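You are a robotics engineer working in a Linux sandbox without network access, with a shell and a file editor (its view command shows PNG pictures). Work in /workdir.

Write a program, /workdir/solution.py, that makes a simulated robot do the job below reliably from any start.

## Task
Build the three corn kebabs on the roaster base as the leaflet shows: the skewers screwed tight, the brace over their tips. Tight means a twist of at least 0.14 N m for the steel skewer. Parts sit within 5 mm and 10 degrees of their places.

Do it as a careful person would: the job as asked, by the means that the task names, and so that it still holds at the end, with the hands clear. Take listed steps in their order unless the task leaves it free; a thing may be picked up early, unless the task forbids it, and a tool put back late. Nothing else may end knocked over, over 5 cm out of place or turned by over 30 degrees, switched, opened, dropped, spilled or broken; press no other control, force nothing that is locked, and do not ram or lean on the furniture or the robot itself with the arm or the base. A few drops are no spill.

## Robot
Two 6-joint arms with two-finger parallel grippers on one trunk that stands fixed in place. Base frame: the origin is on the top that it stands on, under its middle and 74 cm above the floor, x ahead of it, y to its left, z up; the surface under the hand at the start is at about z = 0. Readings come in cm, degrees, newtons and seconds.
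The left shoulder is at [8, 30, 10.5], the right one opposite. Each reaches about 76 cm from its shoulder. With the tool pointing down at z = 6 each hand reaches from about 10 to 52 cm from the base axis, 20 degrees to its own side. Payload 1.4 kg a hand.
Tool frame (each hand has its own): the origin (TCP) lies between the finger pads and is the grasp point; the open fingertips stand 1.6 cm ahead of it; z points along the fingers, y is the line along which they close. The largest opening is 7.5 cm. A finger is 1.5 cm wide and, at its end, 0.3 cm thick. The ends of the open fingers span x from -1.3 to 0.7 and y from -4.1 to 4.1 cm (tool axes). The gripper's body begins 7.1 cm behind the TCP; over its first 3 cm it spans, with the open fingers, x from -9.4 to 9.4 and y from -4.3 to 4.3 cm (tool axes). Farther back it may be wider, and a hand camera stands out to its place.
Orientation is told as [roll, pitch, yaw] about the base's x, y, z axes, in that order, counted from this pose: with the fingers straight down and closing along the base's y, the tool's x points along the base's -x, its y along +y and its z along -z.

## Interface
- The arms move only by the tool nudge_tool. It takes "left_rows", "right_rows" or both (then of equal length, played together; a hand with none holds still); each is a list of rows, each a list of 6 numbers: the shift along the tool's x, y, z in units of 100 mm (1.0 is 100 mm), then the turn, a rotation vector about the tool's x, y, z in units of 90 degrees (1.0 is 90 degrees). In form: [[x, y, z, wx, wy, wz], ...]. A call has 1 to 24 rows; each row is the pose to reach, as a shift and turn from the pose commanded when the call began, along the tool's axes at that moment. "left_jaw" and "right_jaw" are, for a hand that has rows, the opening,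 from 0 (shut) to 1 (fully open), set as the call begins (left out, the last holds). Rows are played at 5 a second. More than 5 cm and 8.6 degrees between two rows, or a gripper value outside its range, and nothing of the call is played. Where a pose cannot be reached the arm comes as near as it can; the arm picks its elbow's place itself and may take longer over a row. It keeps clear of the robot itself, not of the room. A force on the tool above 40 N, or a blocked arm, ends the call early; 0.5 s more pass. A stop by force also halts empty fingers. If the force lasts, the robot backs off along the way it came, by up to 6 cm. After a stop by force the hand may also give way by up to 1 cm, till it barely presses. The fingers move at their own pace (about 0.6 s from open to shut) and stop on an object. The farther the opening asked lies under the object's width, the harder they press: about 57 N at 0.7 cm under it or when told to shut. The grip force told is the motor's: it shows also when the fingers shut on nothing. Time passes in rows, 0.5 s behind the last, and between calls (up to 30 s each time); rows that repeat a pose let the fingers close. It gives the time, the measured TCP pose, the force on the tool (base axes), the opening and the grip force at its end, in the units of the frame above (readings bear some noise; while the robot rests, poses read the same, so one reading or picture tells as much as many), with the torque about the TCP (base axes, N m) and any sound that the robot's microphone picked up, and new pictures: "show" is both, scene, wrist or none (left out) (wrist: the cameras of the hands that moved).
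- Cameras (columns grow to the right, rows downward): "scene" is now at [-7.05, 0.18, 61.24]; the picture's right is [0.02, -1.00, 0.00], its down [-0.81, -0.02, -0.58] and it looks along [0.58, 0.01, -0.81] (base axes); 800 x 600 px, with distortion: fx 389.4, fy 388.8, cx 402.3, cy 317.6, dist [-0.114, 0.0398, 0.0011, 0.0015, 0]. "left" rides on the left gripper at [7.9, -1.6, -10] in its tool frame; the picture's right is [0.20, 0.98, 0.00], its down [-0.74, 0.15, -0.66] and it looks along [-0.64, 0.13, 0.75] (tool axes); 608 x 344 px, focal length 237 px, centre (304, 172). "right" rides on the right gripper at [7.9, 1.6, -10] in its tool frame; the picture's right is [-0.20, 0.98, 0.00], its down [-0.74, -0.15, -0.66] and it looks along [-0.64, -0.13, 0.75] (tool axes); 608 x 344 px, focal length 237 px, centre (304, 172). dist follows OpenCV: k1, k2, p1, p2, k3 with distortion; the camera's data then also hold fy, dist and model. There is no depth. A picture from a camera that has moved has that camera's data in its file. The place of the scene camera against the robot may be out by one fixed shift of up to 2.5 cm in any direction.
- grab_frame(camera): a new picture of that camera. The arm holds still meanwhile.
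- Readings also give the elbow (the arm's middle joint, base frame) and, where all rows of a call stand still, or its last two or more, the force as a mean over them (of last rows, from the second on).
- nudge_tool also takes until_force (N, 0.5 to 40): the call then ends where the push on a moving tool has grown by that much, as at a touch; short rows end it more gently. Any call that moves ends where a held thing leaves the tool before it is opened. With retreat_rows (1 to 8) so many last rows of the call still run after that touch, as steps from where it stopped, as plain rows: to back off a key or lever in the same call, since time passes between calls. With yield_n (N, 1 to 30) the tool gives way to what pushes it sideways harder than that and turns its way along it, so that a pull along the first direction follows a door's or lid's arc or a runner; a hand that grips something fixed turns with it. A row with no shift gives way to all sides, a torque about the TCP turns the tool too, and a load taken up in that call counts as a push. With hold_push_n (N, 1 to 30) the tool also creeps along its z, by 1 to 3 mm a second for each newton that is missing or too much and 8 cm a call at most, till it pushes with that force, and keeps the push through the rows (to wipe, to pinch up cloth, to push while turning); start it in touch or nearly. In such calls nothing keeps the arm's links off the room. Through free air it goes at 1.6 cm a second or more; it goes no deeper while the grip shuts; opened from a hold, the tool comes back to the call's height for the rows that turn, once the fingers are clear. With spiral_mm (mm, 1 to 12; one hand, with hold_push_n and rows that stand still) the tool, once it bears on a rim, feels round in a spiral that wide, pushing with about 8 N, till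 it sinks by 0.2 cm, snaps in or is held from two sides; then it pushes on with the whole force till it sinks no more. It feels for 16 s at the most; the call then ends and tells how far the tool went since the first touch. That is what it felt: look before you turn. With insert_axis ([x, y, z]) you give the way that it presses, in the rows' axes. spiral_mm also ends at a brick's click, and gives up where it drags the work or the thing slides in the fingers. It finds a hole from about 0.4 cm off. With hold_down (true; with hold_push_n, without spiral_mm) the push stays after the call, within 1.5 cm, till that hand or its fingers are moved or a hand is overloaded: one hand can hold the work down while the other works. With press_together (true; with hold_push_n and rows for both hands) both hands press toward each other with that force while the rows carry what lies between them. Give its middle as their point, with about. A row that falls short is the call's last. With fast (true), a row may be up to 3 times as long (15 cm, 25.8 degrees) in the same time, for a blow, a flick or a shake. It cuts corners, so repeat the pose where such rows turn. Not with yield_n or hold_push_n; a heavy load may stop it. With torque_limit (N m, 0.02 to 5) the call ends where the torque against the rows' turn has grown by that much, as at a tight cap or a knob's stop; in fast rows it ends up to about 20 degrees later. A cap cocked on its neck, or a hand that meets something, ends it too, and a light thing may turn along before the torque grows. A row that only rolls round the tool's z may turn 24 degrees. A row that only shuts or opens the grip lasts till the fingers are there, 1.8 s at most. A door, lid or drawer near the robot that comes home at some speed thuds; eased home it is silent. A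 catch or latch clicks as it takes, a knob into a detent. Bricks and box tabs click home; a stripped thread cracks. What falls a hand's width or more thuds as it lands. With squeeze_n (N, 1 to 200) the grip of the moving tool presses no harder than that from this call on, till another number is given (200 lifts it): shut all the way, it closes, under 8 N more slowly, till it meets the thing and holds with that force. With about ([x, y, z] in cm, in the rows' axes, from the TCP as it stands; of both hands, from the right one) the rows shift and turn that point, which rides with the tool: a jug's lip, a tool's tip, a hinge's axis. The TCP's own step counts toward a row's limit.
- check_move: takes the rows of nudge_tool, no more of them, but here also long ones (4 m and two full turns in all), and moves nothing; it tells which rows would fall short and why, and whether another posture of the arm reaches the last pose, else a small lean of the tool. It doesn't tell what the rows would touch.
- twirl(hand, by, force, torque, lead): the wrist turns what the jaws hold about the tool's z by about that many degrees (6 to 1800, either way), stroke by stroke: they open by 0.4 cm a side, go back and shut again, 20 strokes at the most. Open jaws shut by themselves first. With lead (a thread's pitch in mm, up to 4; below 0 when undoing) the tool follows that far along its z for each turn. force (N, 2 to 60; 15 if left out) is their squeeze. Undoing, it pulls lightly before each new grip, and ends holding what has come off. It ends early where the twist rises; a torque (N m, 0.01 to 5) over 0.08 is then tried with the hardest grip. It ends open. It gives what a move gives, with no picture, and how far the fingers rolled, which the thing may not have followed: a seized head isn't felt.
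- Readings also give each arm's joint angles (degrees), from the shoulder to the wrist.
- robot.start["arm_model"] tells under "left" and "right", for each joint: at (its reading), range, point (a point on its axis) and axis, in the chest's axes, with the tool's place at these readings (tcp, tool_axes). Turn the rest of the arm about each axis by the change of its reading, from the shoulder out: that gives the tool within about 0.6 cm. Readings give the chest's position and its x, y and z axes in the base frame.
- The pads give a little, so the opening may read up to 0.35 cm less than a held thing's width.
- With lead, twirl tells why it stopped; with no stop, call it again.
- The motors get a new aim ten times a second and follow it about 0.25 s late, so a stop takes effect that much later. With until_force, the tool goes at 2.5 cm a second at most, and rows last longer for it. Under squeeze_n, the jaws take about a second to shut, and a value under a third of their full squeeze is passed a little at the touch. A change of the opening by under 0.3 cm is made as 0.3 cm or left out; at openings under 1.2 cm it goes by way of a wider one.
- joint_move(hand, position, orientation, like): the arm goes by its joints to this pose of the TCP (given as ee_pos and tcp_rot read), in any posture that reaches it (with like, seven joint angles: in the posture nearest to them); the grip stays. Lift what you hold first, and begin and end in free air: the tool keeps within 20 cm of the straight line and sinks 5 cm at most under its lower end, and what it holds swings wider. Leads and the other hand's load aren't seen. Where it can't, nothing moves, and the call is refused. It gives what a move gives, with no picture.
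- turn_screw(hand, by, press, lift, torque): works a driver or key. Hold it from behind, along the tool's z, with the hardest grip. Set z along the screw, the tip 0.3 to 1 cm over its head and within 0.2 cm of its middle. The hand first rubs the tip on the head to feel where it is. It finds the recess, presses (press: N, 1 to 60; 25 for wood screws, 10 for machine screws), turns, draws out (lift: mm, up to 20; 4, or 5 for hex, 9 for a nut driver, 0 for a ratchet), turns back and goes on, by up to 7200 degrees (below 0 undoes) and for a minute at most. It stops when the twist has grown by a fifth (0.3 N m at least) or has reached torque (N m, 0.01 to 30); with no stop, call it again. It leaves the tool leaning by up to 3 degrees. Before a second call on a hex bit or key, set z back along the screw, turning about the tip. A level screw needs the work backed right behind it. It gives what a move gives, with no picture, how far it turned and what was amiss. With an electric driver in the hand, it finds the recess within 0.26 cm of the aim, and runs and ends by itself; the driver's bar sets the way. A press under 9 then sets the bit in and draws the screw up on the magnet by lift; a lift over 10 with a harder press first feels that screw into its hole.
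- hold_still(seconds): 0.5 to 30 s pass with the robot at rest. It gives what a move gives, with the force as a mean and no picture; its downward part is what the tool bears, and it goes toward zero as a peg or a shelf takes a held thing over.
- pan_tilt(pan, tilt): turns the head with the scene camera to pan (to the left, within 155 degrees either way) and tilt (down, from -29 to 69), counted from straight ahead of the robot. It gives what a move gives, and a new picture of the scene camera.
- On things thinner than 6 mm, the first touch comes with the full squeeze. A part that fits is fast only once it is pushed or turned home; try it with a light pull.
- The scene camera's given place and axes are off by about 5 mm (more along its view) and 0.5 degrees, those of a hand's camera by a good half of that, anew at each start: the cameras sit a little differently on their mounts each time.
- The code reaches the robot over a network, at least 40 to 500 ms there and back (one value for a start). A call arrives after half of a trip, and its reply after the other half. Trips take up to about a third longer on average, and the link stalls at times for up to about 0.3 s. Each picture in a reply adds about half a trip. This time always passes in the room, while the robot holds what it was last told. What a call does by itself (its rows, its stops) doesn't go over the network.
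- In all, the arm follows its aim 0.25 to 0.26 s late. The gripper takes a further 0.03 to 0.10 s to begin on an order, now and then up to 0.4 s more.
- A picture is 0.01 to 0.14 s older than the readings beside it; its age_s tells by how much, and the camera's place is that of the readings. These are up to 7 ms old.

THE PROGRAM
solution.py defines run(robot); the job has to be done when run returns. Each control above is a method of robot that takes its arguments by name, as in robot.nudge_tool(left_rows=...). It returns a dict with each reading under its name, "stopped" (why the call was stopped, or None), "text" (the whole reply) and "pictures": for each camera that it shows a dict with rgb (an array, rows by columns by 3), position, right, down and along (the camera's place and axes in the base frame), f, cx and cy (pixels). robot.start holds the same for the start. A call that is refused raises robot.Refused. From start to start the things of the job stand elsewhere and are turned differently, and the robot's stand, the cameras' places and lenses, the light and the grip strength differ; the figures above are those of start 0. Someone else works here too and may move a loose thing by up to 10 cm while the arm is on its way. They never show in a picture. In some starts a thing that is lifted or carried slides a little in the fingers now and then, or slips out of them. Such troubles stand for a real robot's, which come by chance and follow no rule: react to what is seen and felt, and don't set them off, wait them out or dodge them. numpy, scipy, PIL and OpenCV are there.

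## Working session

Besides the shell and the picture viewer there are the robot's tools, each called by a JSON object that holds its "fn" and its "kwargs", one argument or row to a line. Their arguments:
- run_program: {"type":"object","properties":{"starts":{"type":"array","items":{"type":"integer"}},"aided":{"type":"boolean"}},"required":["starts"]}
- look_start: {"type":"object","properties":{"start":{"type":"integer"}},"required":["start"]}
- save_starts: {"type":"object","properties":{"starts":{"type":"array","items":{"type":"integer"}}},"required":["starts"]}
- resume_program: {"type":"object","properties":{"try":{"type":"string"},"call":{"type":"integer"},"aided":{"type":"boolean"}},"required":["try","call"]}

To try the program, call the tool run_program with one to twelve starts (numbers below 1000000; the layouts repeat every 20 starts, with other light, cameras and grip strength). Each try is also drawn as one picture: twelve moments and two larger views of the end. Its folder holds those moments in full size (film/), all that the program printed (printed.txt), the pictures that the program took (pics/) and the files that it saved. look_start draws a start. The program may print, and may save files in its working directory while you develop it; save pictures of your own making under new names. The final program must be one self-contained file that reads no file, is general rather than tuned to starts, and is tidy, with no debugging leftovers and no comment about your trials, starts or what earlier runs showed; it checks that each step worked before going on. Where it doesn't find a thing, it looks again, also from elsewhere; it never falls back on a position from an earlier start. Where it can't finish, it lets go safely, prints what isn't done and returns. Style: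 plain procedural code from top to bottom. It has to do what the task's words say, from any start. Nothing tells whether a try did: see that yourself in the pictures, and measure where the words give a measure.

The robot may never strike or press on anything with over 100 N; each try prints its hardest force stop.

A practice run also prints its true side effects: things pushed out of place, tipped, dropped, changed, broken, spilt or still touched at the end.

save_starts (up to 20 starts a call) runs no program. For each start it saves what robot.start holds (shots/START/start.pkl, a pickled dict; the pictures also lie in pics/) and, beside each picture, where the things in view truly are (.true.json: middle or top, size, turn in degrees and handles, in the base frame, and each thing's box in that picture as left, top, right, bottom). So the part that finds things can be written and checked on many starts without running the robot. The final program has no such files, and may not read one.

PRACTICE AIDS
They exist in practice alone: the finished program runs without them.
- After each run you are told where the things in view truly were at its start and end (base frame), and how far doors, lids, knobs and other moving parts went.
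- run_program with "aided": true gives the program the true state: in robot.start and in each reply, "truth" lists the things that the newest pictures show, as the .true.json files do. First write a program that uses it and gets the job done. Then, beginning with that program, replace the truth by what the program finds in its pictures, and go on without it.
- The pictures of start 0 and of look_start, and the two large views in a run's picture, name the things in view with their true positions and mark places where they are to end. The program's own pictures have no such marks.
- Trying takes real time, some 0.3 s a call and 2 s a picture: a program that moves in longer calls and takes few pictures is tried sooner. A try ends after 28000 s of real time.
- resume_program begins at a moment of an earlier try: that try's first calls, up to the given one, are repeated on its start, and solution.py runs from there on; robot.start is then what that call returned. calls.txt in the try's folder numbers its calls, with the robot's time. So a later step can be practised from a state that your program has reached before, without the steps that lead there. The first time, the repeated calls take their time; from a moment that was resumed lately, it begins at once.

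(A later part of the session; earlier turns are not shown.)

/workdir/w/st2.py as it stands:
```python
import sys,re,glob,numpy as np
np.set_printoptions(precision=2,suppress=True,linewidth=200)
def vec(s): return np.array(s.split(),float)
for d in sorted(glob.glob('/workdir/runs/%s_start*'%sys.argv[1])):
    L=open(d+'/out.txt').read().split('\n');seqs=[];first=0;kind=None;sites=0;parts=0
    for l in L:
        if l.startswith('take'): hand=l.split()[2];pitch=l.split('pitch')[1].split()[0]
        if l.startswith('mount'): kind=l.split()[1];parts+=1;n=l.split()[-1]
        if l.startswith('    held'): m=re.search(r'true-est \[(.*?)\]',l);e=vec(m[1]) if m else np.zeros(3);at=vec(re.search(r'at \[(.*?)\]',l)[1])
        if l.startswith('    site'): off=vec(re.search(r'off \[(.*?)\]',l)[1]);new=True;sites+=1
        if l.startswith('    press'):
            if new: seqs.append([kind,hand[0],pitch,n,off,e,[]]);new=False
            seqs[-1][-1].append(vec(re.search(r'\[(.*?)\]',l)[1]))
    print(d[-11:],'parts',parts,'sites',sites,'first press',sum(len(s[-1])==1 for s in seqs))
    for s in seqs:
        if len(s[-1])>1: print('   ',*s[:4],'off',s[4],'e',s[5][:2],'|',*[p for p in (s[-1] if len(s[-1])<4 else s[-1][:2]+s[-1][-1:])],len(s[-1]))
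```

{"fn": "run_program", "kwargs": {
  "starts": [49,54,35,36,37,39,20,21,25,27,32,38],
  "aided": true
}}

```text
start 49: the program ran to its end; ended at 1205 s after 941 calls; force stops 0; side effects: none; picture: runs/019_start49/film.png
truly, at the start (base frame, cm): roaster base middle [36.6, 5.6, 1.2], turned -89.0 degrees; corn wheel middle [18.5, 23.6, 1.1], turned 103.0 degrees; corn wheel middle [45.2, 40.7, 2.3], turned 115.0 degrees; corn wheel middle [33.7, 46.2, 1.1], turned 12.0 degrees; zucchini round middle [33.8, -28.4, 2.1], turned 132.0 degrees; zucchini round middle [52.7, -30.0, 0.9], turned 15.0 degrees; zucchini round middle [23.9, -22.6, 2.1], turned 104.0 degrees; sausage round middle [35.4, -9.8, 2.2], turned -22.0 degrees; sausage round middle [34.3, -21.2, 2.2], turned -89.0 degrees; sausage round middle [26.0, -37.7, 1.0], turned 34.0 degrees; corn wheel middle [18.8, 32.2, 1.1], turned -143.0 degrees; corn wheel middle [34.4, 30.0, 2.3], turned -90.0 degrees; corn wheel middle [19.6, 43.6, 1.1], turned 92.0 degrees; skewer brace middle [44.6, 30.0, 3.2], turned -90.0 degrees; steel skewer middle [42.2, -13.2, 8.0], turned -89.0 degrees; steel skewer middle [42.3, -21.0, 8.0], turned -89.0 degrees
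truly, at the end (base frame, cm): roaster base middle [36.7, 5.7, 1.2], turned -90.0 degrees; corn wheel middle [34.2, 10.1, 4.3], turned 173.0 degrees; corn wheel middle [34.0, 1.3, 4.3], turned 55.0 degrees; corn wheel middle [41.8, 5.7, 10.3], turned -79.0 degrees; zucchini round middle [34.1, 10.2, 6.3], turned -178.0 degrees; zucchini round middle [34.0, 1.2, 6.3], turned 65.0 degrees; zucchini round middle [41.8, 5.7, 6.3], turned 173.0 degrees; sausage round middle [34.0, 10.3, 8.2], turned -58.0 degrees; sausage round middle [33.9, 1.1, 8.2], turned 132.0 degrees; corn wheel middle [34.0, 1.2, 10.3], turned 116.0 degrees; corn wheel middle [41.8, 5.6, 4.3], turned -130.0 degrees; corn wheel middle [34.0, 10.3, 10.3], turned -49.0 degrees; skewer brace middle [38.1, 5.7, 13.4], turned -91.0 degrees; steel skewer middle [41.9, 5.6, 8.0], turned -70.0 degrees; steel skewer middle [34.1, 10.2, 8.0], turned -41.0 degrees; steel skewer middle [34.0, 1.2, 8.0], turned -30.0 degrees

start 54: the program ran to its end; ended at 1609 s after 952 calls; force stops 0; side effects: none; picture: runs/019_start54/film.png
truly, at the start (base frame, cm): roaster base middle [37.8, 15.0, 1.2], turned -99.0 degrees; corn wheel middle [48.0, 31.9, 2.3], turned -162.0 degrees; corn wheel middle [16.9, 32.5, 1.1], turned 32.0 degrees; corn wheel middle [23.7, 32.7, 2.3], turned 0.0 degrees; zucchini round middle [18.6, -19.9, 0.9], turned 57.0 degrees; zucchini round middle [26.6, -27.9, 0.9], turned 142.0 degrees; zucchini round middle [50.2, -13.1, 1.5], turned -110.0 degrees; sausage round middle [17.3, -11.3, 1.0], turned -99.0 degrees; sausage round middle [36.0, -11.5, 2.2], turned -90.0 degrees; sausage round middle [49.6, -20.3, 1.7], turned -164.0 degrees; corn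 wheel middle [36.2, 55.8, 1.1], turned 138.0 degrees; corn wheel middle [34.4, 40.0, 2.3], turned -90.0 degrees; corn wheel middle [33.8, 30.6, 2.3], turned -105.0 degrees; skewer brace middle [48.1, 44.7, 3.2], turned -143.0 degrees; steel skewer middle [44.0, -3.7, 8.0], turned -90.0 degrees; steel skewer middle [44.0, -11.5, 8.0], turned -90.0 degrees
truly, at the end (base frame, cm): roaster base middle [37.7, 14.9, 1.2], turned -99.0 degrees; corn wheel middle [43.0, 14.0, 4.3], turned 177.0 degrees; corn wheel middle [34.4, 10.9, 10.3], turned -77.0 degrees; corn wheel middle [34.6, 10.7, 4.3], turned 20.0 degrees; zucchini round middle [42.8, 14.1, 6.3], turned 176.0 degrees; zucchini round middle [34.4, 10.8, 6.3], turned -139.0 degrees; zucchini round middle [35.9, 19.7, 6.3], turned -101.0 degrees; sausage round middle [42.8, 14.1, 8.2], turned -36.0 degrees; sausage round middle [35.8, 19.8, 8.2], turned -61.0 degrees; sausage round middle [34.4, 10.8, 8.2], turned -136.0 degrees; corn wheel middle [42.9, 14.0, 10.3], turned 69.0 degrees; corn wheel middle [35.9, 19.7, 10.3], turned -130.0 degrees; corn wheel middle [36.0, 19.7, 4.3], turned -124.0 degrees; skewer brace middle [36.9, 13.8, 13.4], turned 141.0 degrees; steel skewer middle [35.9, 19.7, 8.0], turned -52.0 degrees; steel skewer middle [42.9, 14.1, 8.0], turned -64.0 degrees

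start 35: the program ran to its end; ended at 1195 s after 788 calls; force stops 0; side effects: none; picture: runs/019_start35/film.png
truly, at the start (base frame, cm): roaster base middle [41.3, -4.6, 1.2], turned -88.0 degrees; corn wheel middle [34.0, 12.3, 2.3], turned 157.0 degrees; corn wheel middle [42.9, 14.0, 2.3], turned 173.0 degrees; corn wheel middle [18.4, 10.4, 1.1], turned 42.0 degrees; zucchini round middle [28.8, -40.6, 2.1], turned 49.0 degrees; zucchini round middle [21.1, -20.3, 0.9], turned -83.0 degrees; zucchini round middle [38.5, -39.1, 2.1], turned 60.0 degrees; sausage round middle [20.1, -28.9, 1.0], turned -12.0 degrees; sausage round middle [36.0, -31.5, 2.2], turned -90.0 degrees; sausage round middle [52.1, -40.1, 1.0], turned -172.0 degrees; corn wheel middle [31.2, 29.4, 2.3], turned -19.0 degrees; corn wheel middle [34.4, 20.0, 2.3], turned -90.0 degrees; corn wheel middle [34.6, 37.0, 1.1], turned 27.0 degrees; skewer brace middle [49.9, 24.5, 3.5], turned 83.0 degrees; steel skewer middle [44.0, -23.7, 8.0], turned -90.0 degrees; steel skewer middle [44.0, -31.5, 8.0], turned -90.0 degrees
truly, at the end (base frame, cm): roaster base middle [41.3, -4.6, 1.2], turned -88.0 degrees; corn wheel middle [46.5, -4.4, 4.3], turned 128.0 degrees; corn wheel middle [38.6, -0.1, 4.3], turned 154.0 degrees; corn wheel middle [46.5, -4.4, 10.3], turned -8.0 degrees; zucchini round middle [38.8, -9.2, 6.3], turned 130.0 degrees; zucchini round middle [46.4, -4.4, 6.3], turned -33.0 degrees; zucchini round middle [38.5, -0.2, 6.3], turned 110.0 degrees; sausage round middle [38.4, -0.2, 8.2], turned 108.0 degrees; sausage round middle [46.4, -4.4, 8.2], turned -60.0 degrees; sausage round middle [38.8, -9.3, 8.2], turned -133.0 degrees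; corn wheel middle [38.5, -0.1, 10.3], turned -79.0 degrees; corn wheel middle [38.9, -9.1, 4.3], turned -120.0 degrees; corn wheel middle [38.8, -9.1, 10.3], turned -43.0 degrees; skewer brace middle [40.7, -3.5, 13.4], turned 32.0 degrees; steel skewer middle [46.5, -4.4, 8.0], turned -62.0 degrees; steel skewer middle [38.5, -0.2, 8.0], turned -35.0 degrees

start 36: the program ran to its end; ended at 1285 s after 828 calls; force stops 0; side effects: none; picture: runs/019_start36/film.png
truly, at the start (base frame, cm): roaster base middle [39.4, 9.9, 1.2], turned -91.0 degrees; corn wheel middle [27.3, 40.3, 2.3], turned 84.0 degrees; corn wheel middle [17.4, 22.1, 1.1], turned -112.0 degrees; corn wheel middle [17.8, 46.7, 1.1], turned -135.0 degrees; zucchini round middle [23.2, -6.1, 2.1], turned -14.0 degrees; zucchini round middle [25.3, -30.1, 0.9], turned 47.0 degrees; zucchini round middle [48.7, -18.5, 1.7], turned -10.0 degrees; sausage round middle [18.6, -16.0, 1.0], turned 56.0 degrees; sausage round middle [35.2, -15.9, 2.2], turned -90.0 degrees; sausage round middle [29.5, -14.9, 2.2], turned -129.0 degrees; corn wheel middle [30.4, 52.6, 1.1], turned -1.0 degrees; corn wheel middle [35.7, 36.2, 2.3], turned -92.0 degrees; corn wheel middle [43.7, 28.3, 2.3], turned 139.0 degrees; skewer brace middle [50.0, 40.2, 3.2], turned -19.0 degrees; steel skewer middle [43.3, -8.2, 8.0], turned -90.0 degrees; steel skewer middle [43.2, -16.0, 8.0], turned -90.0 degrees
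truly, at the end (base frame, cm): roaster base middle [39.4, 9.9, 1.2], turned -91.0 degrees; corn wheel middle [44.7, 9.8, 10.3], turned 3.0 degrees; corn wheel middle [36.8, 14.4, 4.3], turned -32.0 degrees; corn wheel middle [36.8, 14.4, 10.3], turned 104.0 degrees; zucchini round middle [44.5, 9.9, 6.3], turned 16.0 degrees; zucchini round middle [36.7, 5.4, 6.3], turned 32.0 degrees; zucchini round middle [36.8, 14.5, 6.3], turned 32.0 degrees; sausage round middle [36.8, 5.4, 8.2], turned 95.0 degrees; sausage round middle [44.5, 9.8, 8.2], turned -61.0 degrees; sausage round middle [36.8, 14.5, 8.2], turned -100.0 degrees; corn wheel middle [36.7, 5.4, 10.3], turned -85.0 degrees; corn wheel middle [36.6, 5.4, 4.3], turned -142.0 degrees; corn wheel middle [44.7, 9.8, 4.3], turned 119.0 degrees; skewer brace middle [40.6, 9.9, 13.4], turned -91.0 degrees; steel skewer middle [44.6, 9.8, 8.0], turned -71.0 degrees; steel skewer middle [36.9, 14.4, 8.0], turned -41.0 degrees

start 37: the program ran to its end; ended at 1390 s after 910 calls; force stops 0; side effects: none; picture: runs/019_start37/film.png
truly, at the start (base frame, cm): roaster base middle [32.3, 4.0, 1.2], turned -89.0 degrees; corn wheel middle [15.2, 21.9, 1.1], turned -20.0 degrees; corn wheel middle [43.2, 18.5, 2.3], turned -85.0 degrees; corn wheel middle [26.6, 22.2, 2.3], turned 130.0 degrees; zucchini round middle [46.8, -29.4, 1.6], turned -156.0 degrees; zucchini round middle [22.8, -38.2, 0.9], turned -78.0 degrees; zucchini round middle [13.2, -13.7, 0.9], turned -72.0 degrees; sausage round middle [21.8, -23.0, 2.2], turned 32.0 degrees; sausage round middle [32.6, -20.9, 2.2], turned -89.0 degrees; sausage round middle [27.4, -31.7, 2.2], turned 42.0 degrees; corn wheel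 middle [22.0, 40.1, 2.3], turned 57.0 degrees; corn wheel middle [29.4, 30.0, 2.3], turned -90.0 degrees; corn wheel middle [33.0, 45.7, 1.1], turned 50.0 degrees; skewer brace middle [41.0, 29.8, 3.2], turned -90.0 degrees; steel skewer middle [40.4, -12.9, 8.0], turned -89.0 degrees; steel skewer middle [40.6, -20.7, 8.0], turned -88.0 degrees
truly, at the end (base frame, cm): roaster base middle [32.2, 3.9, 1.2], turned -89.0 degrees; corn wheel middle [37.3, 4.0, 10.3], turned -91.0 degrees; corn wheel middle [37.3, 4.0, 4.3], turned -106.0 degrees; corn wheel middle [29.5, 8.5, 4.3], turned 80.0 degrees; zucchini round middle [29.5, 8.5, 6.3], turned -118.0 degrees; zucchini round middle [29.6, -0.7, 6.3], turned 32.0 degrees; zucchini round middle [37.4, 3.9, 6.3], turned -151.0 degrees; sausage round middle [29.5, 8.5, 8.2], turned 133.0 degrees; sausage round middle [29.6, -0.5, 8.2], turned 133.0 degrees; corn wheel middle [29.6, 8.5, 10.3], turned -53.0 degrees; corn wheel middle [29.7, -0.7, 4.3], turned -170.0 degrees; corn wheel middle [29.7, -0.5, 10.3], turned -60.0 degrees; skewer brace middle [33.6, 4.0, 13.4], turned -90.0 degrees; steel skewer middle [37.4, 4.0, 8.0], turned -61.0 degrees; steel skewer middle [29.6, 8.4, 8.0], turned -30.0 degrees; steel skewer middle [29.7, -0.6, 8.0], turned -31.0 degrees

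start 39: the program ran to its end; ended at 1581 s after 1016 calls; force stops 0; side effects: none; picture: runs/019_start39/film.png
truly, at the start (base frame, cm): roaster base middle [32.6, 9.1, 1.2], turned -90.0 degrees; corn wheel middle [17.4, 45.1, 1.9], turned 49.0 degrees; corn wheel middle [20.6, 52.5, 1.1], turned -15.0 degrees; corn wheel middle [38.0, 23.7, 2.3], turned 161.0 degrees; zucchini round middle [19.0, -8.3, 2.1], turned -76.0 degrees; zucchini round middle [30.8, -10.1, 2.1], turned 11.0 degrees; zucchini round middle [24.1, -21.7, 2.1], turned 155.0 degrees; sausage round middle [19.8, -32.0, 1.0], turned -144.0 degrees; sausage round middle [30.5, -15.4, 2.2], turned -90.0 degrees; sausage round middle [44.6, -20.1, 1.0], turned 42.0 degrees; corn wheel middle [31.7, 46.3, 2.3], turned -77.0 degrees; corn wheel middle [29.4, 35.0, 2.3], turned -90.0 degrees; corn wheel middle [15.6, 22.5, 1.1], turned 55.0 degrees; skewer brace middle [43.4, 40.2, 3.2], turned 104.0 degrees; steel skewer middle [38.5, -7.7, 8.0], turned -90.0 degrees; steel skewer middle [38.5, -15.5, 8.0], turned -90.0 degrees
truly, at the end (base frame, cm): roaster base middle [32.5, 9.1, 1.2], turned -91.0 degrees; corn wheel middle [37.6, 9.1, 10.3], turned -127.0 degrees; corn wheel middle [29.9, 13.6, 10.3], turned -105.0 degrees; corn wheel middle [37.7, 9.1, 4.3], turned 141.0 degrees; zucchini round middle [29.9, 13.6, 6.3], turned -56.0 degrees; zucchini round middle [37.7, 9.1, 6.3], turned 20.0 degrees; zucchini round middle [29.8, 4.7, 6.3], turned -145.0 degrees; sausage round middle [29.8, 4.6, 8.2], turned -4.0 degrees; sausage round middle [37.6, 9.0, 8.2], turned -67.0 degrees; sausage round middle [29.9, 13.6, 8.2], turned 91.0 degrees; corn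 wheel middle [29.8, 4.6, 4.3], turned -157.0 degrees; corn wheel middle [29.8, 13.6, 4.3], turned -160.0 degrees; corn wheel middle [30.0, 4.6, 10.3], turned -25.0 degrees; skewer brace middle [31.8, 10.2, 13.4], turned 29.0 degrees; steel skewer middle [37.7, 9.0, 8.0], turned -59.0 degrees; steel skewer middle [29.9, 13.6, 8.0], turned -41.0 degrees

start 20: the program ran to its end; ended at 1384 s after 1137 calls; force stops 0; side effects: none; picture: runs/019_start20/film.png
truly, at the start (base frame, cm): roaster base middle [32.3, -0.3, 1.2], turned -91.0 degrees; corn wheel middle [17.2, 22.6, 1.1], turned -91.0 degrees; corn wheel middle [23.6, 39.6, 1.8], turned 86.0 degrees; corn wheel middle [33.3, 38.7, 2.0], turned 150.0 degrees; zucchini round middle [24.8, -19.4, 2.1], turned -102.0 degrees; zucchini round middle [44.3, -19.9, 1.5], turned 102.0 degrees; zucchini round middle [44.0, -29.1, 1.7], turned -16.0 degrees; sausage round middle [38.4, -13.2, 1.7], turned -8.0 degrees; sausage round middle [30.4, -26.6, 2.2], turned -87.0 degrees; sausage round middle [12.9, -19.8, 1.0], turned -147.0 degrees; corn wheel middle [15.4, 30.6, 1.1], turned -167.0 degrees; corn wheel middle [30.7, 25.7, 2.3], turned -90.0 degrees; corn wheel middle [21.6, 14.8, 2.3], turned -99.0 degrees; skewer brace middle [45.9, 28.9, 3.2], turned -77.0 degrees; steel skewer middle [38.1, -18.4, 8.0], turned -87.0 degrees; steel skewer middle [38.4, -26.2, 8.0], turned -87.0 degrees
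truly, at the end (base frame, cm): roaster base middle [32.2, -0.3, 1.2], turned -91.0 degrees; corn wheel middle [29.5, -4.8, 4.3], turned 165.0 degrees; corn wheel middle [29.8, 4.2, 10.3], turned -53.0 degrees; corn wheel middle [37.4, -0.4, 10.3], turned 67.0 degrees; zucchini round middle [37.4, -0.5, 6.3], turned -51.0 degrees; zucchini round middle [29.6, 4.2, 6.3], turned 155.0 degrees; zucchini round middle [29.5, -4.8, 6.3], turned 52.0 degrees; sausage round middle [29.6, 4.2, 8.2], turned -13.0 degrees; sausage round middle [29.5, -4.8, 8.2], turned -115.0 degrees; corn wheel middle [29.6, -4.8, 10.3], turned 34.0 degrees; corn wheel middle [29.7, 4.2, 4.3], turned -150.0 degrees; corn wheel middle [37.4, -0.5, 4.3], turned -137.0 degrees; skewer brace middle [33.5, -0.3, 13.4], turned -91.0 degrees; steel skewer middle [37.4, -0.4, 8.0], turned -59.0 degrees; steel skewer middle [29.7, 4.2, 8.0], turned 2.0 degrees; steel skewer middle [29.6, -4.8, 8.0], turned -21.0 degrees

start 21: the program ran to its end; ended at 1413 s after 760 calls; force stops 0; side effects: none; picture: runs/019_start21/film.png
truly, at the start (base frame, cm): roaster base middle [36.1, 7.4, 1.2], turned -91.0 degrees; corn wheel middle [45.2, 24.8, 2.3], turned 151.0 degrees; corn wheel middle [17.5, 23.0, 1.1], turned -175.0 degrees; zucchini round middle [51.6, -25.6, 0.9], turned 180.0 degrees; zucchini round middle [49.8, -7.5, 1.6], turned 133.0 degrees; zucchini round middle [30.0, -22.2, 2.1], turned -148.0 degrees; sausage round middle [50.7, -17.2, 1.0], turned 122.0 degrees; sausage round middle [36.4, -17.0, 2.2], turned -87.0 degrees; sausage round middle [39.4, -24.7, 2.2], turned 49.0 degrees; corn wheel middle [35.6, 49.4, 1.9], turned 68.0 degrees;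 corn wheel middle [34.6, 36.2, 2.3], turned -93.0 degrees; corn wheel middle [29.1, 25.0, 2.3], turned -161.0 degrees; skewer brace middle [51.3, 40.4, 3.2], turned -76.0 degrees; steel skewer middle [43.9, -8.8, 8.0], turned -87.0 degrees; steel skewer middle [44.3, -16.6, 8.0], turned -87.0 degrees; steel skewer middle [44.7, -24.4, 8.0], turned -87.0 degrees
truly, at the end (base frame, cm): roaster base middle [36.1, 7.3, 1.2], turned -91.0 degrees; corn wheel middle [33.6, 11.8, 10.3], turned 9.0 degrees; corn wheel middle [33.6, 11.8, 4.3], turned 121.0 degrees; corn wheel middle [33.4, 2.8, 4.3], turned 95.0 degrees; zucchini round middle [33.3, 2.9, 6.3], turned -131.0 degrees; zucchini round middle [41.2, 7.2, 6.3], turned -175.0 degrees; zucchini round middle [33.5, 11.9, 6.3], turned -89.0 degrees; sausage round middle [33.5, 11.9, 8.2], turned 172.0 degrees; sausage round middle [33.3, 3.0, 8.2], turned 89.0 degrees; corn wheel middle [33.4, 2.9, 10.3], turned -21.0 degrees; corn wheel middle [41.2, 7.3, 10.3], turned -144.0 degrees; corn wheel middle [41.2, 7.4, 4.3], turned 158.0 degrees; skewer brace middle [37.4, 7.3, 13.4], turned -92.0 degrees; steel skewer middle [41.3, 7.3, 8.0], turned -71.0 degrees; steel skewer middle [33.6, 11.9, 8.0], turned -38.0 degrees; steel skewer middle [33.4, 2.9, 8.0], turned -42.0 degrees

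start 25: the program ran to its end; ended at 1062 s after 608 calls; force stops 0; side effects: none; picture: runs/019_start25/film.png
truly, at the start (base frame, cm): roaster base middle [40.0, -0.5, 1.2], turned -98.0 degrees; corn wheel middle [23.2, 36.4, 2.0], turned 20.0 degrees; corn wheel middle [34.8, 42.5, 1.1], turned -62.0 degrees; corn wheel middle [19.3, 19.7, 1.1], turned 117.0 degrees; zucchini round middle [30.9, -25.2, 2.1], turned -96.0 degrees; zucchini round middle [18.2, -23.7, 0.9], turned 158.0 degrees; zucchini round middle [50.0, -20.3, 1.6], turned 86.0 degrees; sausage round middle [36.0, -26.5, 2.2], turned -90.0 degrees; sausage round middle [49.6, -36.3, 1.7], turned -117.0 degrees; corn wheel middle [23.4, 29.6, 2.1], turned -10.0 degrees; corn wheel middle [35.1, 27.4, 2.3], turned -88.0 degrees; corn wheel middle [42.9, 21.9, 2.3], turned 120.0 degrees; skewer brace middle [47.0, 40.0, 3.2], turned -14.0 degrees; steel skewer middle [44.0, -18.7, 8.0], turned -90.0 degrees; steel skewer middle [44.0, -26.5, 8.0], turned -90.0 degrees; steel skewer middle [44.0, -34.3, 8.0], turned -90.0 degrees
truly, at the end (base frame, cm): roaster base middle [40.0, -0.5, 1.2], turned -98.0 degrees; corn wheel middle [23.2, 36.4, 2.0], turned 20.0 degrees; corn wheel middle [34.8, 42.5, 1.1], turned -62.0 degrees; corn wheel middle [19.3, 19.7, 1.1], turned 117.0 degrees; zucchini round middle [30.9, -25.2, 2.1], turned -96.0 degrees; zucchini round middle [18.2, -23.7, 0.9], turned 158.0 degrees; zucchini round middle [50.0, -20.3, 1.6], turned 86.0 degrees; sausage round middle [22.6, -41.2, 1.0], turned -131.0 degrees; sausage round middle [36.0, -26.5, 2.2], turned -90.0 degrees; sausage round middle [49.5, -36.3, 1.7], turned -117.0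 degrees; corn wheel middle [23.4, 29.6, 2.1], turned -10.0 degrees; corn wheel middle [35.1, 27.4, 2.3], turned -88.0 degrees; corn wheel middle [42.9, 21.9, 2.3], turned 120.0 degrees; skewer brace middle [47.0, 40.0, 3.2], turned -14.0 degrees; steel skewer middle [45.1, -1.2, 8.0], turned -54.0 degrees; steel skewer middle [38.0, 4.3, 8.0], turned -42.0 degrees
Not done, because no skewer is found within reach. Still to be put on: skewer, corn, corn, corn, zucchini, zucchini, zucchini, sausage, sausage, sausage, corn, corn, corn, brace.

start 27: the program ran to its end; ended at 1396 s after 1030 calls; force stops 0; side effects: none; picture: runs/019_start27/film.png
truly, at the start (base frame, cm): roaster base middle [37.5, -6.0, 1.2], turned -90.0 degrees; corn wheel middle [39.1, 9.4, 2.3], turned -53.0 degrees; corn wheel middle [18.8, 18.0, 1.1], turned -146.0 degrees; corn wheel middle [33.1, 26.4, 2.3], turned -79.0 degrees; zucchini round middle [23.2, -21.2, 2.1], turned 41.0 degrees; zucchini round middle [34.0, -22.8, 2.1], turned 8.0 degrees; zucchini round middle [27.8, -27.5, 2.1], turned -155.0 degrees; sausage round middle [32.6, 5.5, 1.5], turned 2.0 degrees; sausage round middle [34.9, -32.0, 2.2], turned -86.0 degrees; sausage round middle [52.0, -36.3, 1.0], turned -55.0 degrees; corn wheel middle [19.4, 28.8, 1.1], turned -7.0 degrees; corn wheel middle [34.4, 20.0, 2.3], turned -90.0 degrees; corn wheel middle [31.0, 37.3, 1.1], turned 167.0 degrees; skewer brace middle [46.7, 30.4, 3.2], turned -47.0 degrees; steel skewer middle [42.4, -23.7, 8.0], turned -86.0 degrees; steel skewer middle [42.9, -31.5, 8.0], turned -86.0 degrees
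truly, at the end (base frame, cm): roaster base middle [37.5, -6.0, 1.2], turned -90.0 degrees; corn wheel middle [42.6, -5.9, 4.3], turned -72.0 degrees; corn wheel middle [34.8, -10.5, 4.3], turned -96.0 degrees; corn wheel middle [42.6, -6.0, 10.3], turned -120.0 degrees; zucchini round middle [34.8, -1.5, 6.3], turned 100.0 degrees; zucchini round middle [42.6, -6.0, 6.3], turned 38.0 degrees; zucchini round middle [34.8, -10.5, 6.3], turned -95.0 degrees; sausage round middle [34.8, -10.5, 8.2], turned -35.0 degrees; sausage round middle [42.8, -6.0, 8.2], turned -56.0 degrees; sausage round middle [34.8, -1.5, 8.2], turned -5.0 degrees; corn wheel middle [34.8, -1.5, 10.3], turned -136.0 degrees; corn wheel middle [34.8, -1.5, 4.3], turned -110.0 degrees; corn wheel middle [34.8, -10.5, 10.3], turned 77.0 degrees; skewer brace middle [38.9, -6.0, 13.4], turned -89.0 degrees; steel skewer middle [42.7, -6.0, 8.0], turned -60.0 degrees; steel skewer middle [34.9, -1.5, 8.0], turned -21.0 degrees

start 32: the program ran to its end; ended at 1414 s after 925 calls; force stops 0; side effects: none; picture: runs/019_start32/film.png
truly, at the start (base frame, cm): roaster base middle [37.7, -6.8, 1.2], turned -91.0 degrees; corn wheel middle [20.4, 29.8, 1.1], turned 98.0 degrees; corn wheel middle [18.5, 19.8, 1.1], turned -122.0 degrees; corn wheel middle [34.7, 26.9, 2.3], turned 119.0 degrees; zucchini round middle [32.0, -21.8, 2.1], turned 70.0 degrees; zucchini round middle [16.9, -18.9, 0.9], turned -27.0 degrees; sausage round middle [27.2, -29.0, 2.2], turned -107.0 degrees; sausage round middle [36.0, -31.5, 2.2], turned -90.0 degrees; sausage round middle [50.3, -27.1, 1.0], turned 161.0 degrees; corn wheel middle [27.7, 37.4, 1.1], turned 179.0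 degrees; corn wheel middle [34.4, 20.0, 2.3], turned -90.0 degrees; corn wheel middle [27.6, 24.9, 2.3], turned -88.0 degrees; skewer brace middle [47.6, 16.3, 3.2], turned -90.0 degrees; steel skewer middle [44.0, -23.7, 8.0], turned -90.0 degrees; steel skewer middle [44.0, -31.5, 8.0], turned -90.0 degrees; steel skewer middle [44.0, -39.3, 8.0], turned -90.0 degrees
truly, at the end (base frame, cm): roaster base middle [37.7, -6.8, 1.2], turned -91.0 degrees; corn wheel middle [35.2, -2.2, 10.3], turned -58.0 degrees; corn wheel middle [35.1, -2.3, 4.3], turned 148.0 degrees; corn wheel middle [42.8, -6.8, 10.3], turned 89.0 degrees; zucchini round middle [42.8, -7.0, 6.3], turned 80.0 degrees; zucchini round middle [35.1, -2.2, 6.3], turned -107.0 degrees; zucchini round middle [34.9, -11.3, 6.3], turned -109.0 degrees; sausage round middle [35.0, -2.2, 8.2], turned -35.0 degrees; sausage round middle [34.9, -11.3, 8.2], turned -54.0 degrees; sausage round middle [42.8, -6.8, 8.2], turned -168.0 degrees; corn wheel middle [35.0, -11.1, 10.3], turned 82.0 degrees; corn wheel middle [42.8, -6.9, 4.3], turned -111.0 degrees; corn wheel middle [35.0, -11.2, 4.3], turned -157.0 degrees; skewer brace middle [39.1, -6.8, 13.4], turned -91.0 degrees; steel skewer middle [42.9, -6.9, 8.0], turned -61.0 degrees; steel skewer middle [35.1, -2.3, 8.0], turned -39.0 degrees

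start 38: the program ran to its end; ended at 1550 s after 1145 calls; force stops 0; side effects: none; picture: runs/019_start38/film.png
truly, at the start (base frame, cm): roaster base middle [33.0, 8.3, 1.2], turned -83.0 degrees; corn wheel middle [20.6, 24.1, 2.3], turned -31.0 degrees; corn wheel middle [14.3, 46.8, 1.1], turned 7.0 degrees; corn wheel middle [12.6, 22.0, 1.1], turned 165.0 degrees; zucchini round middle [12.1, -10.6, 0.9], turned -174.0 degrees; zucchini round middle [21.1, -17.3, 2.1], turned -135.0 degrees; zucchini round middle [23.0, -34.1, 0.9], turned -99.0 degrees; sausage round middle [13.5, -16.4, 1.0], turned -49.0 degrees; sausage round middle [31.0, -16.5, 2.2], turned -90.0 degrees; sausage round middle [27.7, -20.9, 2.2], turned -90.0 degrees; corn wheel middle [29.4, 35.0, 2.3], turned -90.0 degrees; corn wheel middle [29.8, 47.9, 2.0], turned -39.0 degrees; skewer brace middle [41.4, 30.4, 3.2], turned -74.0 degrees; steel skewer middle [39.0, -8.7, 8.0], turned -90.0 degrees; steel skewer middle [39.0, -16.5, 8.0], turned -90.0 degrees; steel skewer middle [39.0, -24.3, 8.0], turned -90.0 degrees
truly, at the end (base frame, cm): roaster base middle [33.0, 8.3, 1.2], turned -83.0 degrees; corn wheel middle [38.0, 9.0, 4.3], turned -124.0 degrees; corn wheel middle [38.1, 9.0, 10.3], turned -34.0 degrees; corn wheel middle [29.8, 12.5, 10.3], turned 114.0 degrees; zucchini round middle [29.8, 12.4, 6.3], turned 126.0 degrees; zucchini round middle [38.0, 8.9, 6.3], turned -85.0 degrees; zucchini round middle [30.8, 3.5, 6.3], turned 1.0 degrees; sausage round middle [30.8, 3.4, 8.2], turned -140.0 degrees; sausage round middle [29.8, 12.4, 8.2], turned -30.0 degrees; corn wheel middle [30.8, 3.5, 10.3], turned 92.0 degrees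; corn wheel middle [29.7, 12.4, 4.3], turned -160.0 degrees; corn wheel middle [30.8, 3.6, 4.3], turned -132.0 degrees; skewer brace middle [34.2, 8.5, 13.4], turned -84.0 degrees; steel skewer middle [38.1, 8.9, 8.0], turned -64.0 degrees; steel skewer middle [29.9, 12.4, 8.0], turned -41.0 degrees; steel skewer middle [30.9, 3.5, 8.0], turned -41.0 degrees
```

```bash
cd /workdir; cat > w/tr.sh <<'EOF'
for d in /workdir/runs/$1_start*; do echo "== ${d##*_} $(grep -E '^DONE' $d/out.txt | cut -c1-60) nowayout $(grep -c 'no way out' $d/out.txt)"; grep -E "TROUBLE|BASE MOVED|Traceback|^  #" $d/out.txt | grep -v -E "torque grew|stops so far: [0-9]+$" | cut -c1-200 | head -${2:-8}; done
EOF
sh w/tr.sh 019; python3 w/st2.py 019 | cut -c1-200
```

```text
== start20 DONE t 1384.1 [] nowayout 1
TROUBLE the base is not where it was n 192 t 342.3
== start21 DONE t 1412.9 [] nowayout 1
== start25 DONE t 1062.0 ['skewer', 'corn', 'corn', 'corn', 'zucchini', nowayout 0
  #292 t560 nudge_tool r [38.38, -8.3, 10.41] F[2.3, 1.0, 0.4] T[-0.04, 0.06, -0.05] w0.00 g46 stopped in row 6 (right hand): the held thing left the tool; the commanded pose is now the measured one
TROUBLE the right hand was stopped on its way: stopped in row 6 (right hand): the held thing left the tool; the commanded pose is now the measured one n 292 t 559.7
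TROUBLE no skewer is found within reach n 359 t 649.2
TROUBLE no skewer is found within reach n 421 t 750.8
TROUBLE no skewer is found within reach n 485 t 855.4
TROUBLE no skewer is found within reach n 546 t 958.7
TROUBLE no skewer is found within reach n 608 t 1062.0
== start27 DONE t 1395.6 [] nowayout 1
== start32 DONE t 1413.9 [] nowayout 0
TROUBLE the left hand does not reach [35. -2. 18.] n 740 t 1163.9
== start35 DONE t 1195.0 [] nowayout 0
== start36 DONE t 1285.1 [] nowayout 0
== start37 DONE t 1390.1 [] nowayout 0
== start38 DONE t 1549.7 [] nowayout 0
  #477 t818 nudge_tool r [13.06, 20.62, 7.42] F[-0.3, -1.1, 0.2] T[-0.02, 0.02, 0.02] w5.66 g0  right hand out of reach, approached as far as the arm can: row 9 (row 9: the arm would meet the robot's 
TROUBLE the right hand was stopped on its way: it fell short n 477 t 818.5
TROUBLE the brace is not where it was n 1047 t 1406.8
== start39 DONE t 1580.9 [] nowayout 0
== start49 DONE t 1205.2 [] nowayout 0
    BASE MOVED
== start54 DONE t 1609.1 [] nowayout 1
    BASE MOVED
    BASE MOVED
019_start20 parts 17 sites 47 first press 16
    corn l 30 950 off [0.03 0.02 0.44] e [-0.22 -0.2 ] | [ 0.25 -0.19 -0.29] [ 0.39 -0.26 -0.31] [ 0.51 -0.43 -0.34] 4
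019_start21 parts 16 sites 39 first press 16
019_start25 parts 3 sites 6 first press 2
019_start27 parts 16 sites 75 first press 19
    corn l 30 755 off [-0.22  0.25  0.53] e [-0.2   0.02] | [-0.33  0.31 -0.21] [-0.11  0.33 -0.21] [ 0.21  0.27 -0.95] 4
    brace l 30 901 off [0.28 0.03 0.34] e [0. 0.] | [-0.09  0.12 -0.36] [ 0.07  0.13 -0.39] [ 0.16 -0.06 -0.37] 4
    brace l 30 901 off [0.04 0.17 0.49] e [0. 0.] | [-0.01  0.2  -0.36] [ 0.26  0.14 -0.35] [ 0.37  0.07 -0.4 ] 4
    brace l 30 901 off [-0.47  0.22  0.74] e [0. 0.] | [-0.37 -0.   -0.24] [-0.17 -0.04 -0.22] [-0.07 -0.17 -0.2 ] 4
    brace l 30 901 off [-0.3   0.19  0.58] e [0. 0.] | [-0.37  0.24 -0.2 ] [-0.17  0.1  -0.21] [ 0.01  0.05 -0.18] 4
019_start32 parts 17 sites 51 first press 17
019_start35 parts 16 sites 39 first press 15
    corn r 30 660 off [ 0.04 -0.14  0.48] e [-0.37  0.16] | [ 0.06 -0.19 -0.38] [ 0.28 -0.13 -1.23] 2
019_start36 parts 16 sites 47 first press 16
019_start37 parts 16 sites 41 first press 14
    corn r 40 763 off [-0.05  0.02  0.26] e [-0.48 -0.28] | [ 0.11  0.24 -0.3 ] [ 0.15  0.23 -0.31] [ 0.29  0.15 -1.02] 3
    corn l 30 797 off [0.   0.1  0.42] e [0.01 0.11] | [-0.05  0.13 -0.22] [ 0.27  0.05 -1.09] 2
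019_start38 parts 16 sites 46 first press 19
019_start39 parts 16 sites 39 first press 14
    corn l 30 789 off [-0.01  0.07  0.31] e [-0.22 -0.01] | [-0.01  0.1  -0.23] [ 0.16 -0.01 -1.14] 2
    corn l 30 848 off [0.08 0.1  0.42] e [-0.32  0.21] | [ 0.01  0.07 -0.28] [ 0.29  0.05 -1.05] 2
019_start49 parts 16 sites 40 first press 16
019_start54 parts 16 sites 57 first press 18
    skewer r 44 292 off [-0.22 -0.25  0.31] e [-0.37 -0.43] | [ 0.03  0.11 -0.5 ] [ 0.26  0.14 -0.85] 2
```

```bash
cd /workdir && ls && ls src w runs | head -100 && wc -l src/*
```

```text
pics
runs
shots
solution.py
src
start0
w
runs:
002_start0
003_start0
004_start0
005_start0
006_start0
007_start0
008_start0
009_start0
010_start0
010_start1
010_start2
010_start4
011_start10
011_start11
011_start12
011_start13
011_start14
011_start15
011_start16
011_start5
011_start6
011_start7
011_start8
011_start9
012_start17
012_start18
012_start19
013_start0
013_start1
013_start2
014_start0
014_start5
014_start9
015_start0
015_start1
015_start2
015_start5
016_start0
016_start1
016_start2
016_start5
017_start0
017_start1
017_start12
017_start18
017_start2
017_start5
017_start7
018_start24
018_start26
018_start28
018_start29
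018_start30
018_start31
018_start33
018_start34
019_start20
019_start21
019_start25
019_start27
019_start32
019_start35
019_start36
019_start37
019_start38
019_start39
019_start49
019_start54

src:
a_kin.py
b_view.py
c_cal.py
d_move.py
e_shapes.py
f_find.py
g_room.py
h_survey.py
i_plan.py
j_act.py
z_run.py

w:
a.txt
a1.txt
a2.txt
all.txt
b.txt
ba.py
build.py
cal
cal1.py
dev.py
devlog.py
dump1.py
e1.py
e10.py
e11.py
e16.py
  147 src/a_kin.py
  230 src/b_view.py
  135 src/c_cal.py
  143 src/d_move.py
  106 src/e_shapes.py
  272 src/f_find.py
  184 src/g_room.py
   59 src/h_survey.py
  179 src/i_plan.py
  330 src/j_act.py
   81 src/z_run.py
 1866 total
```

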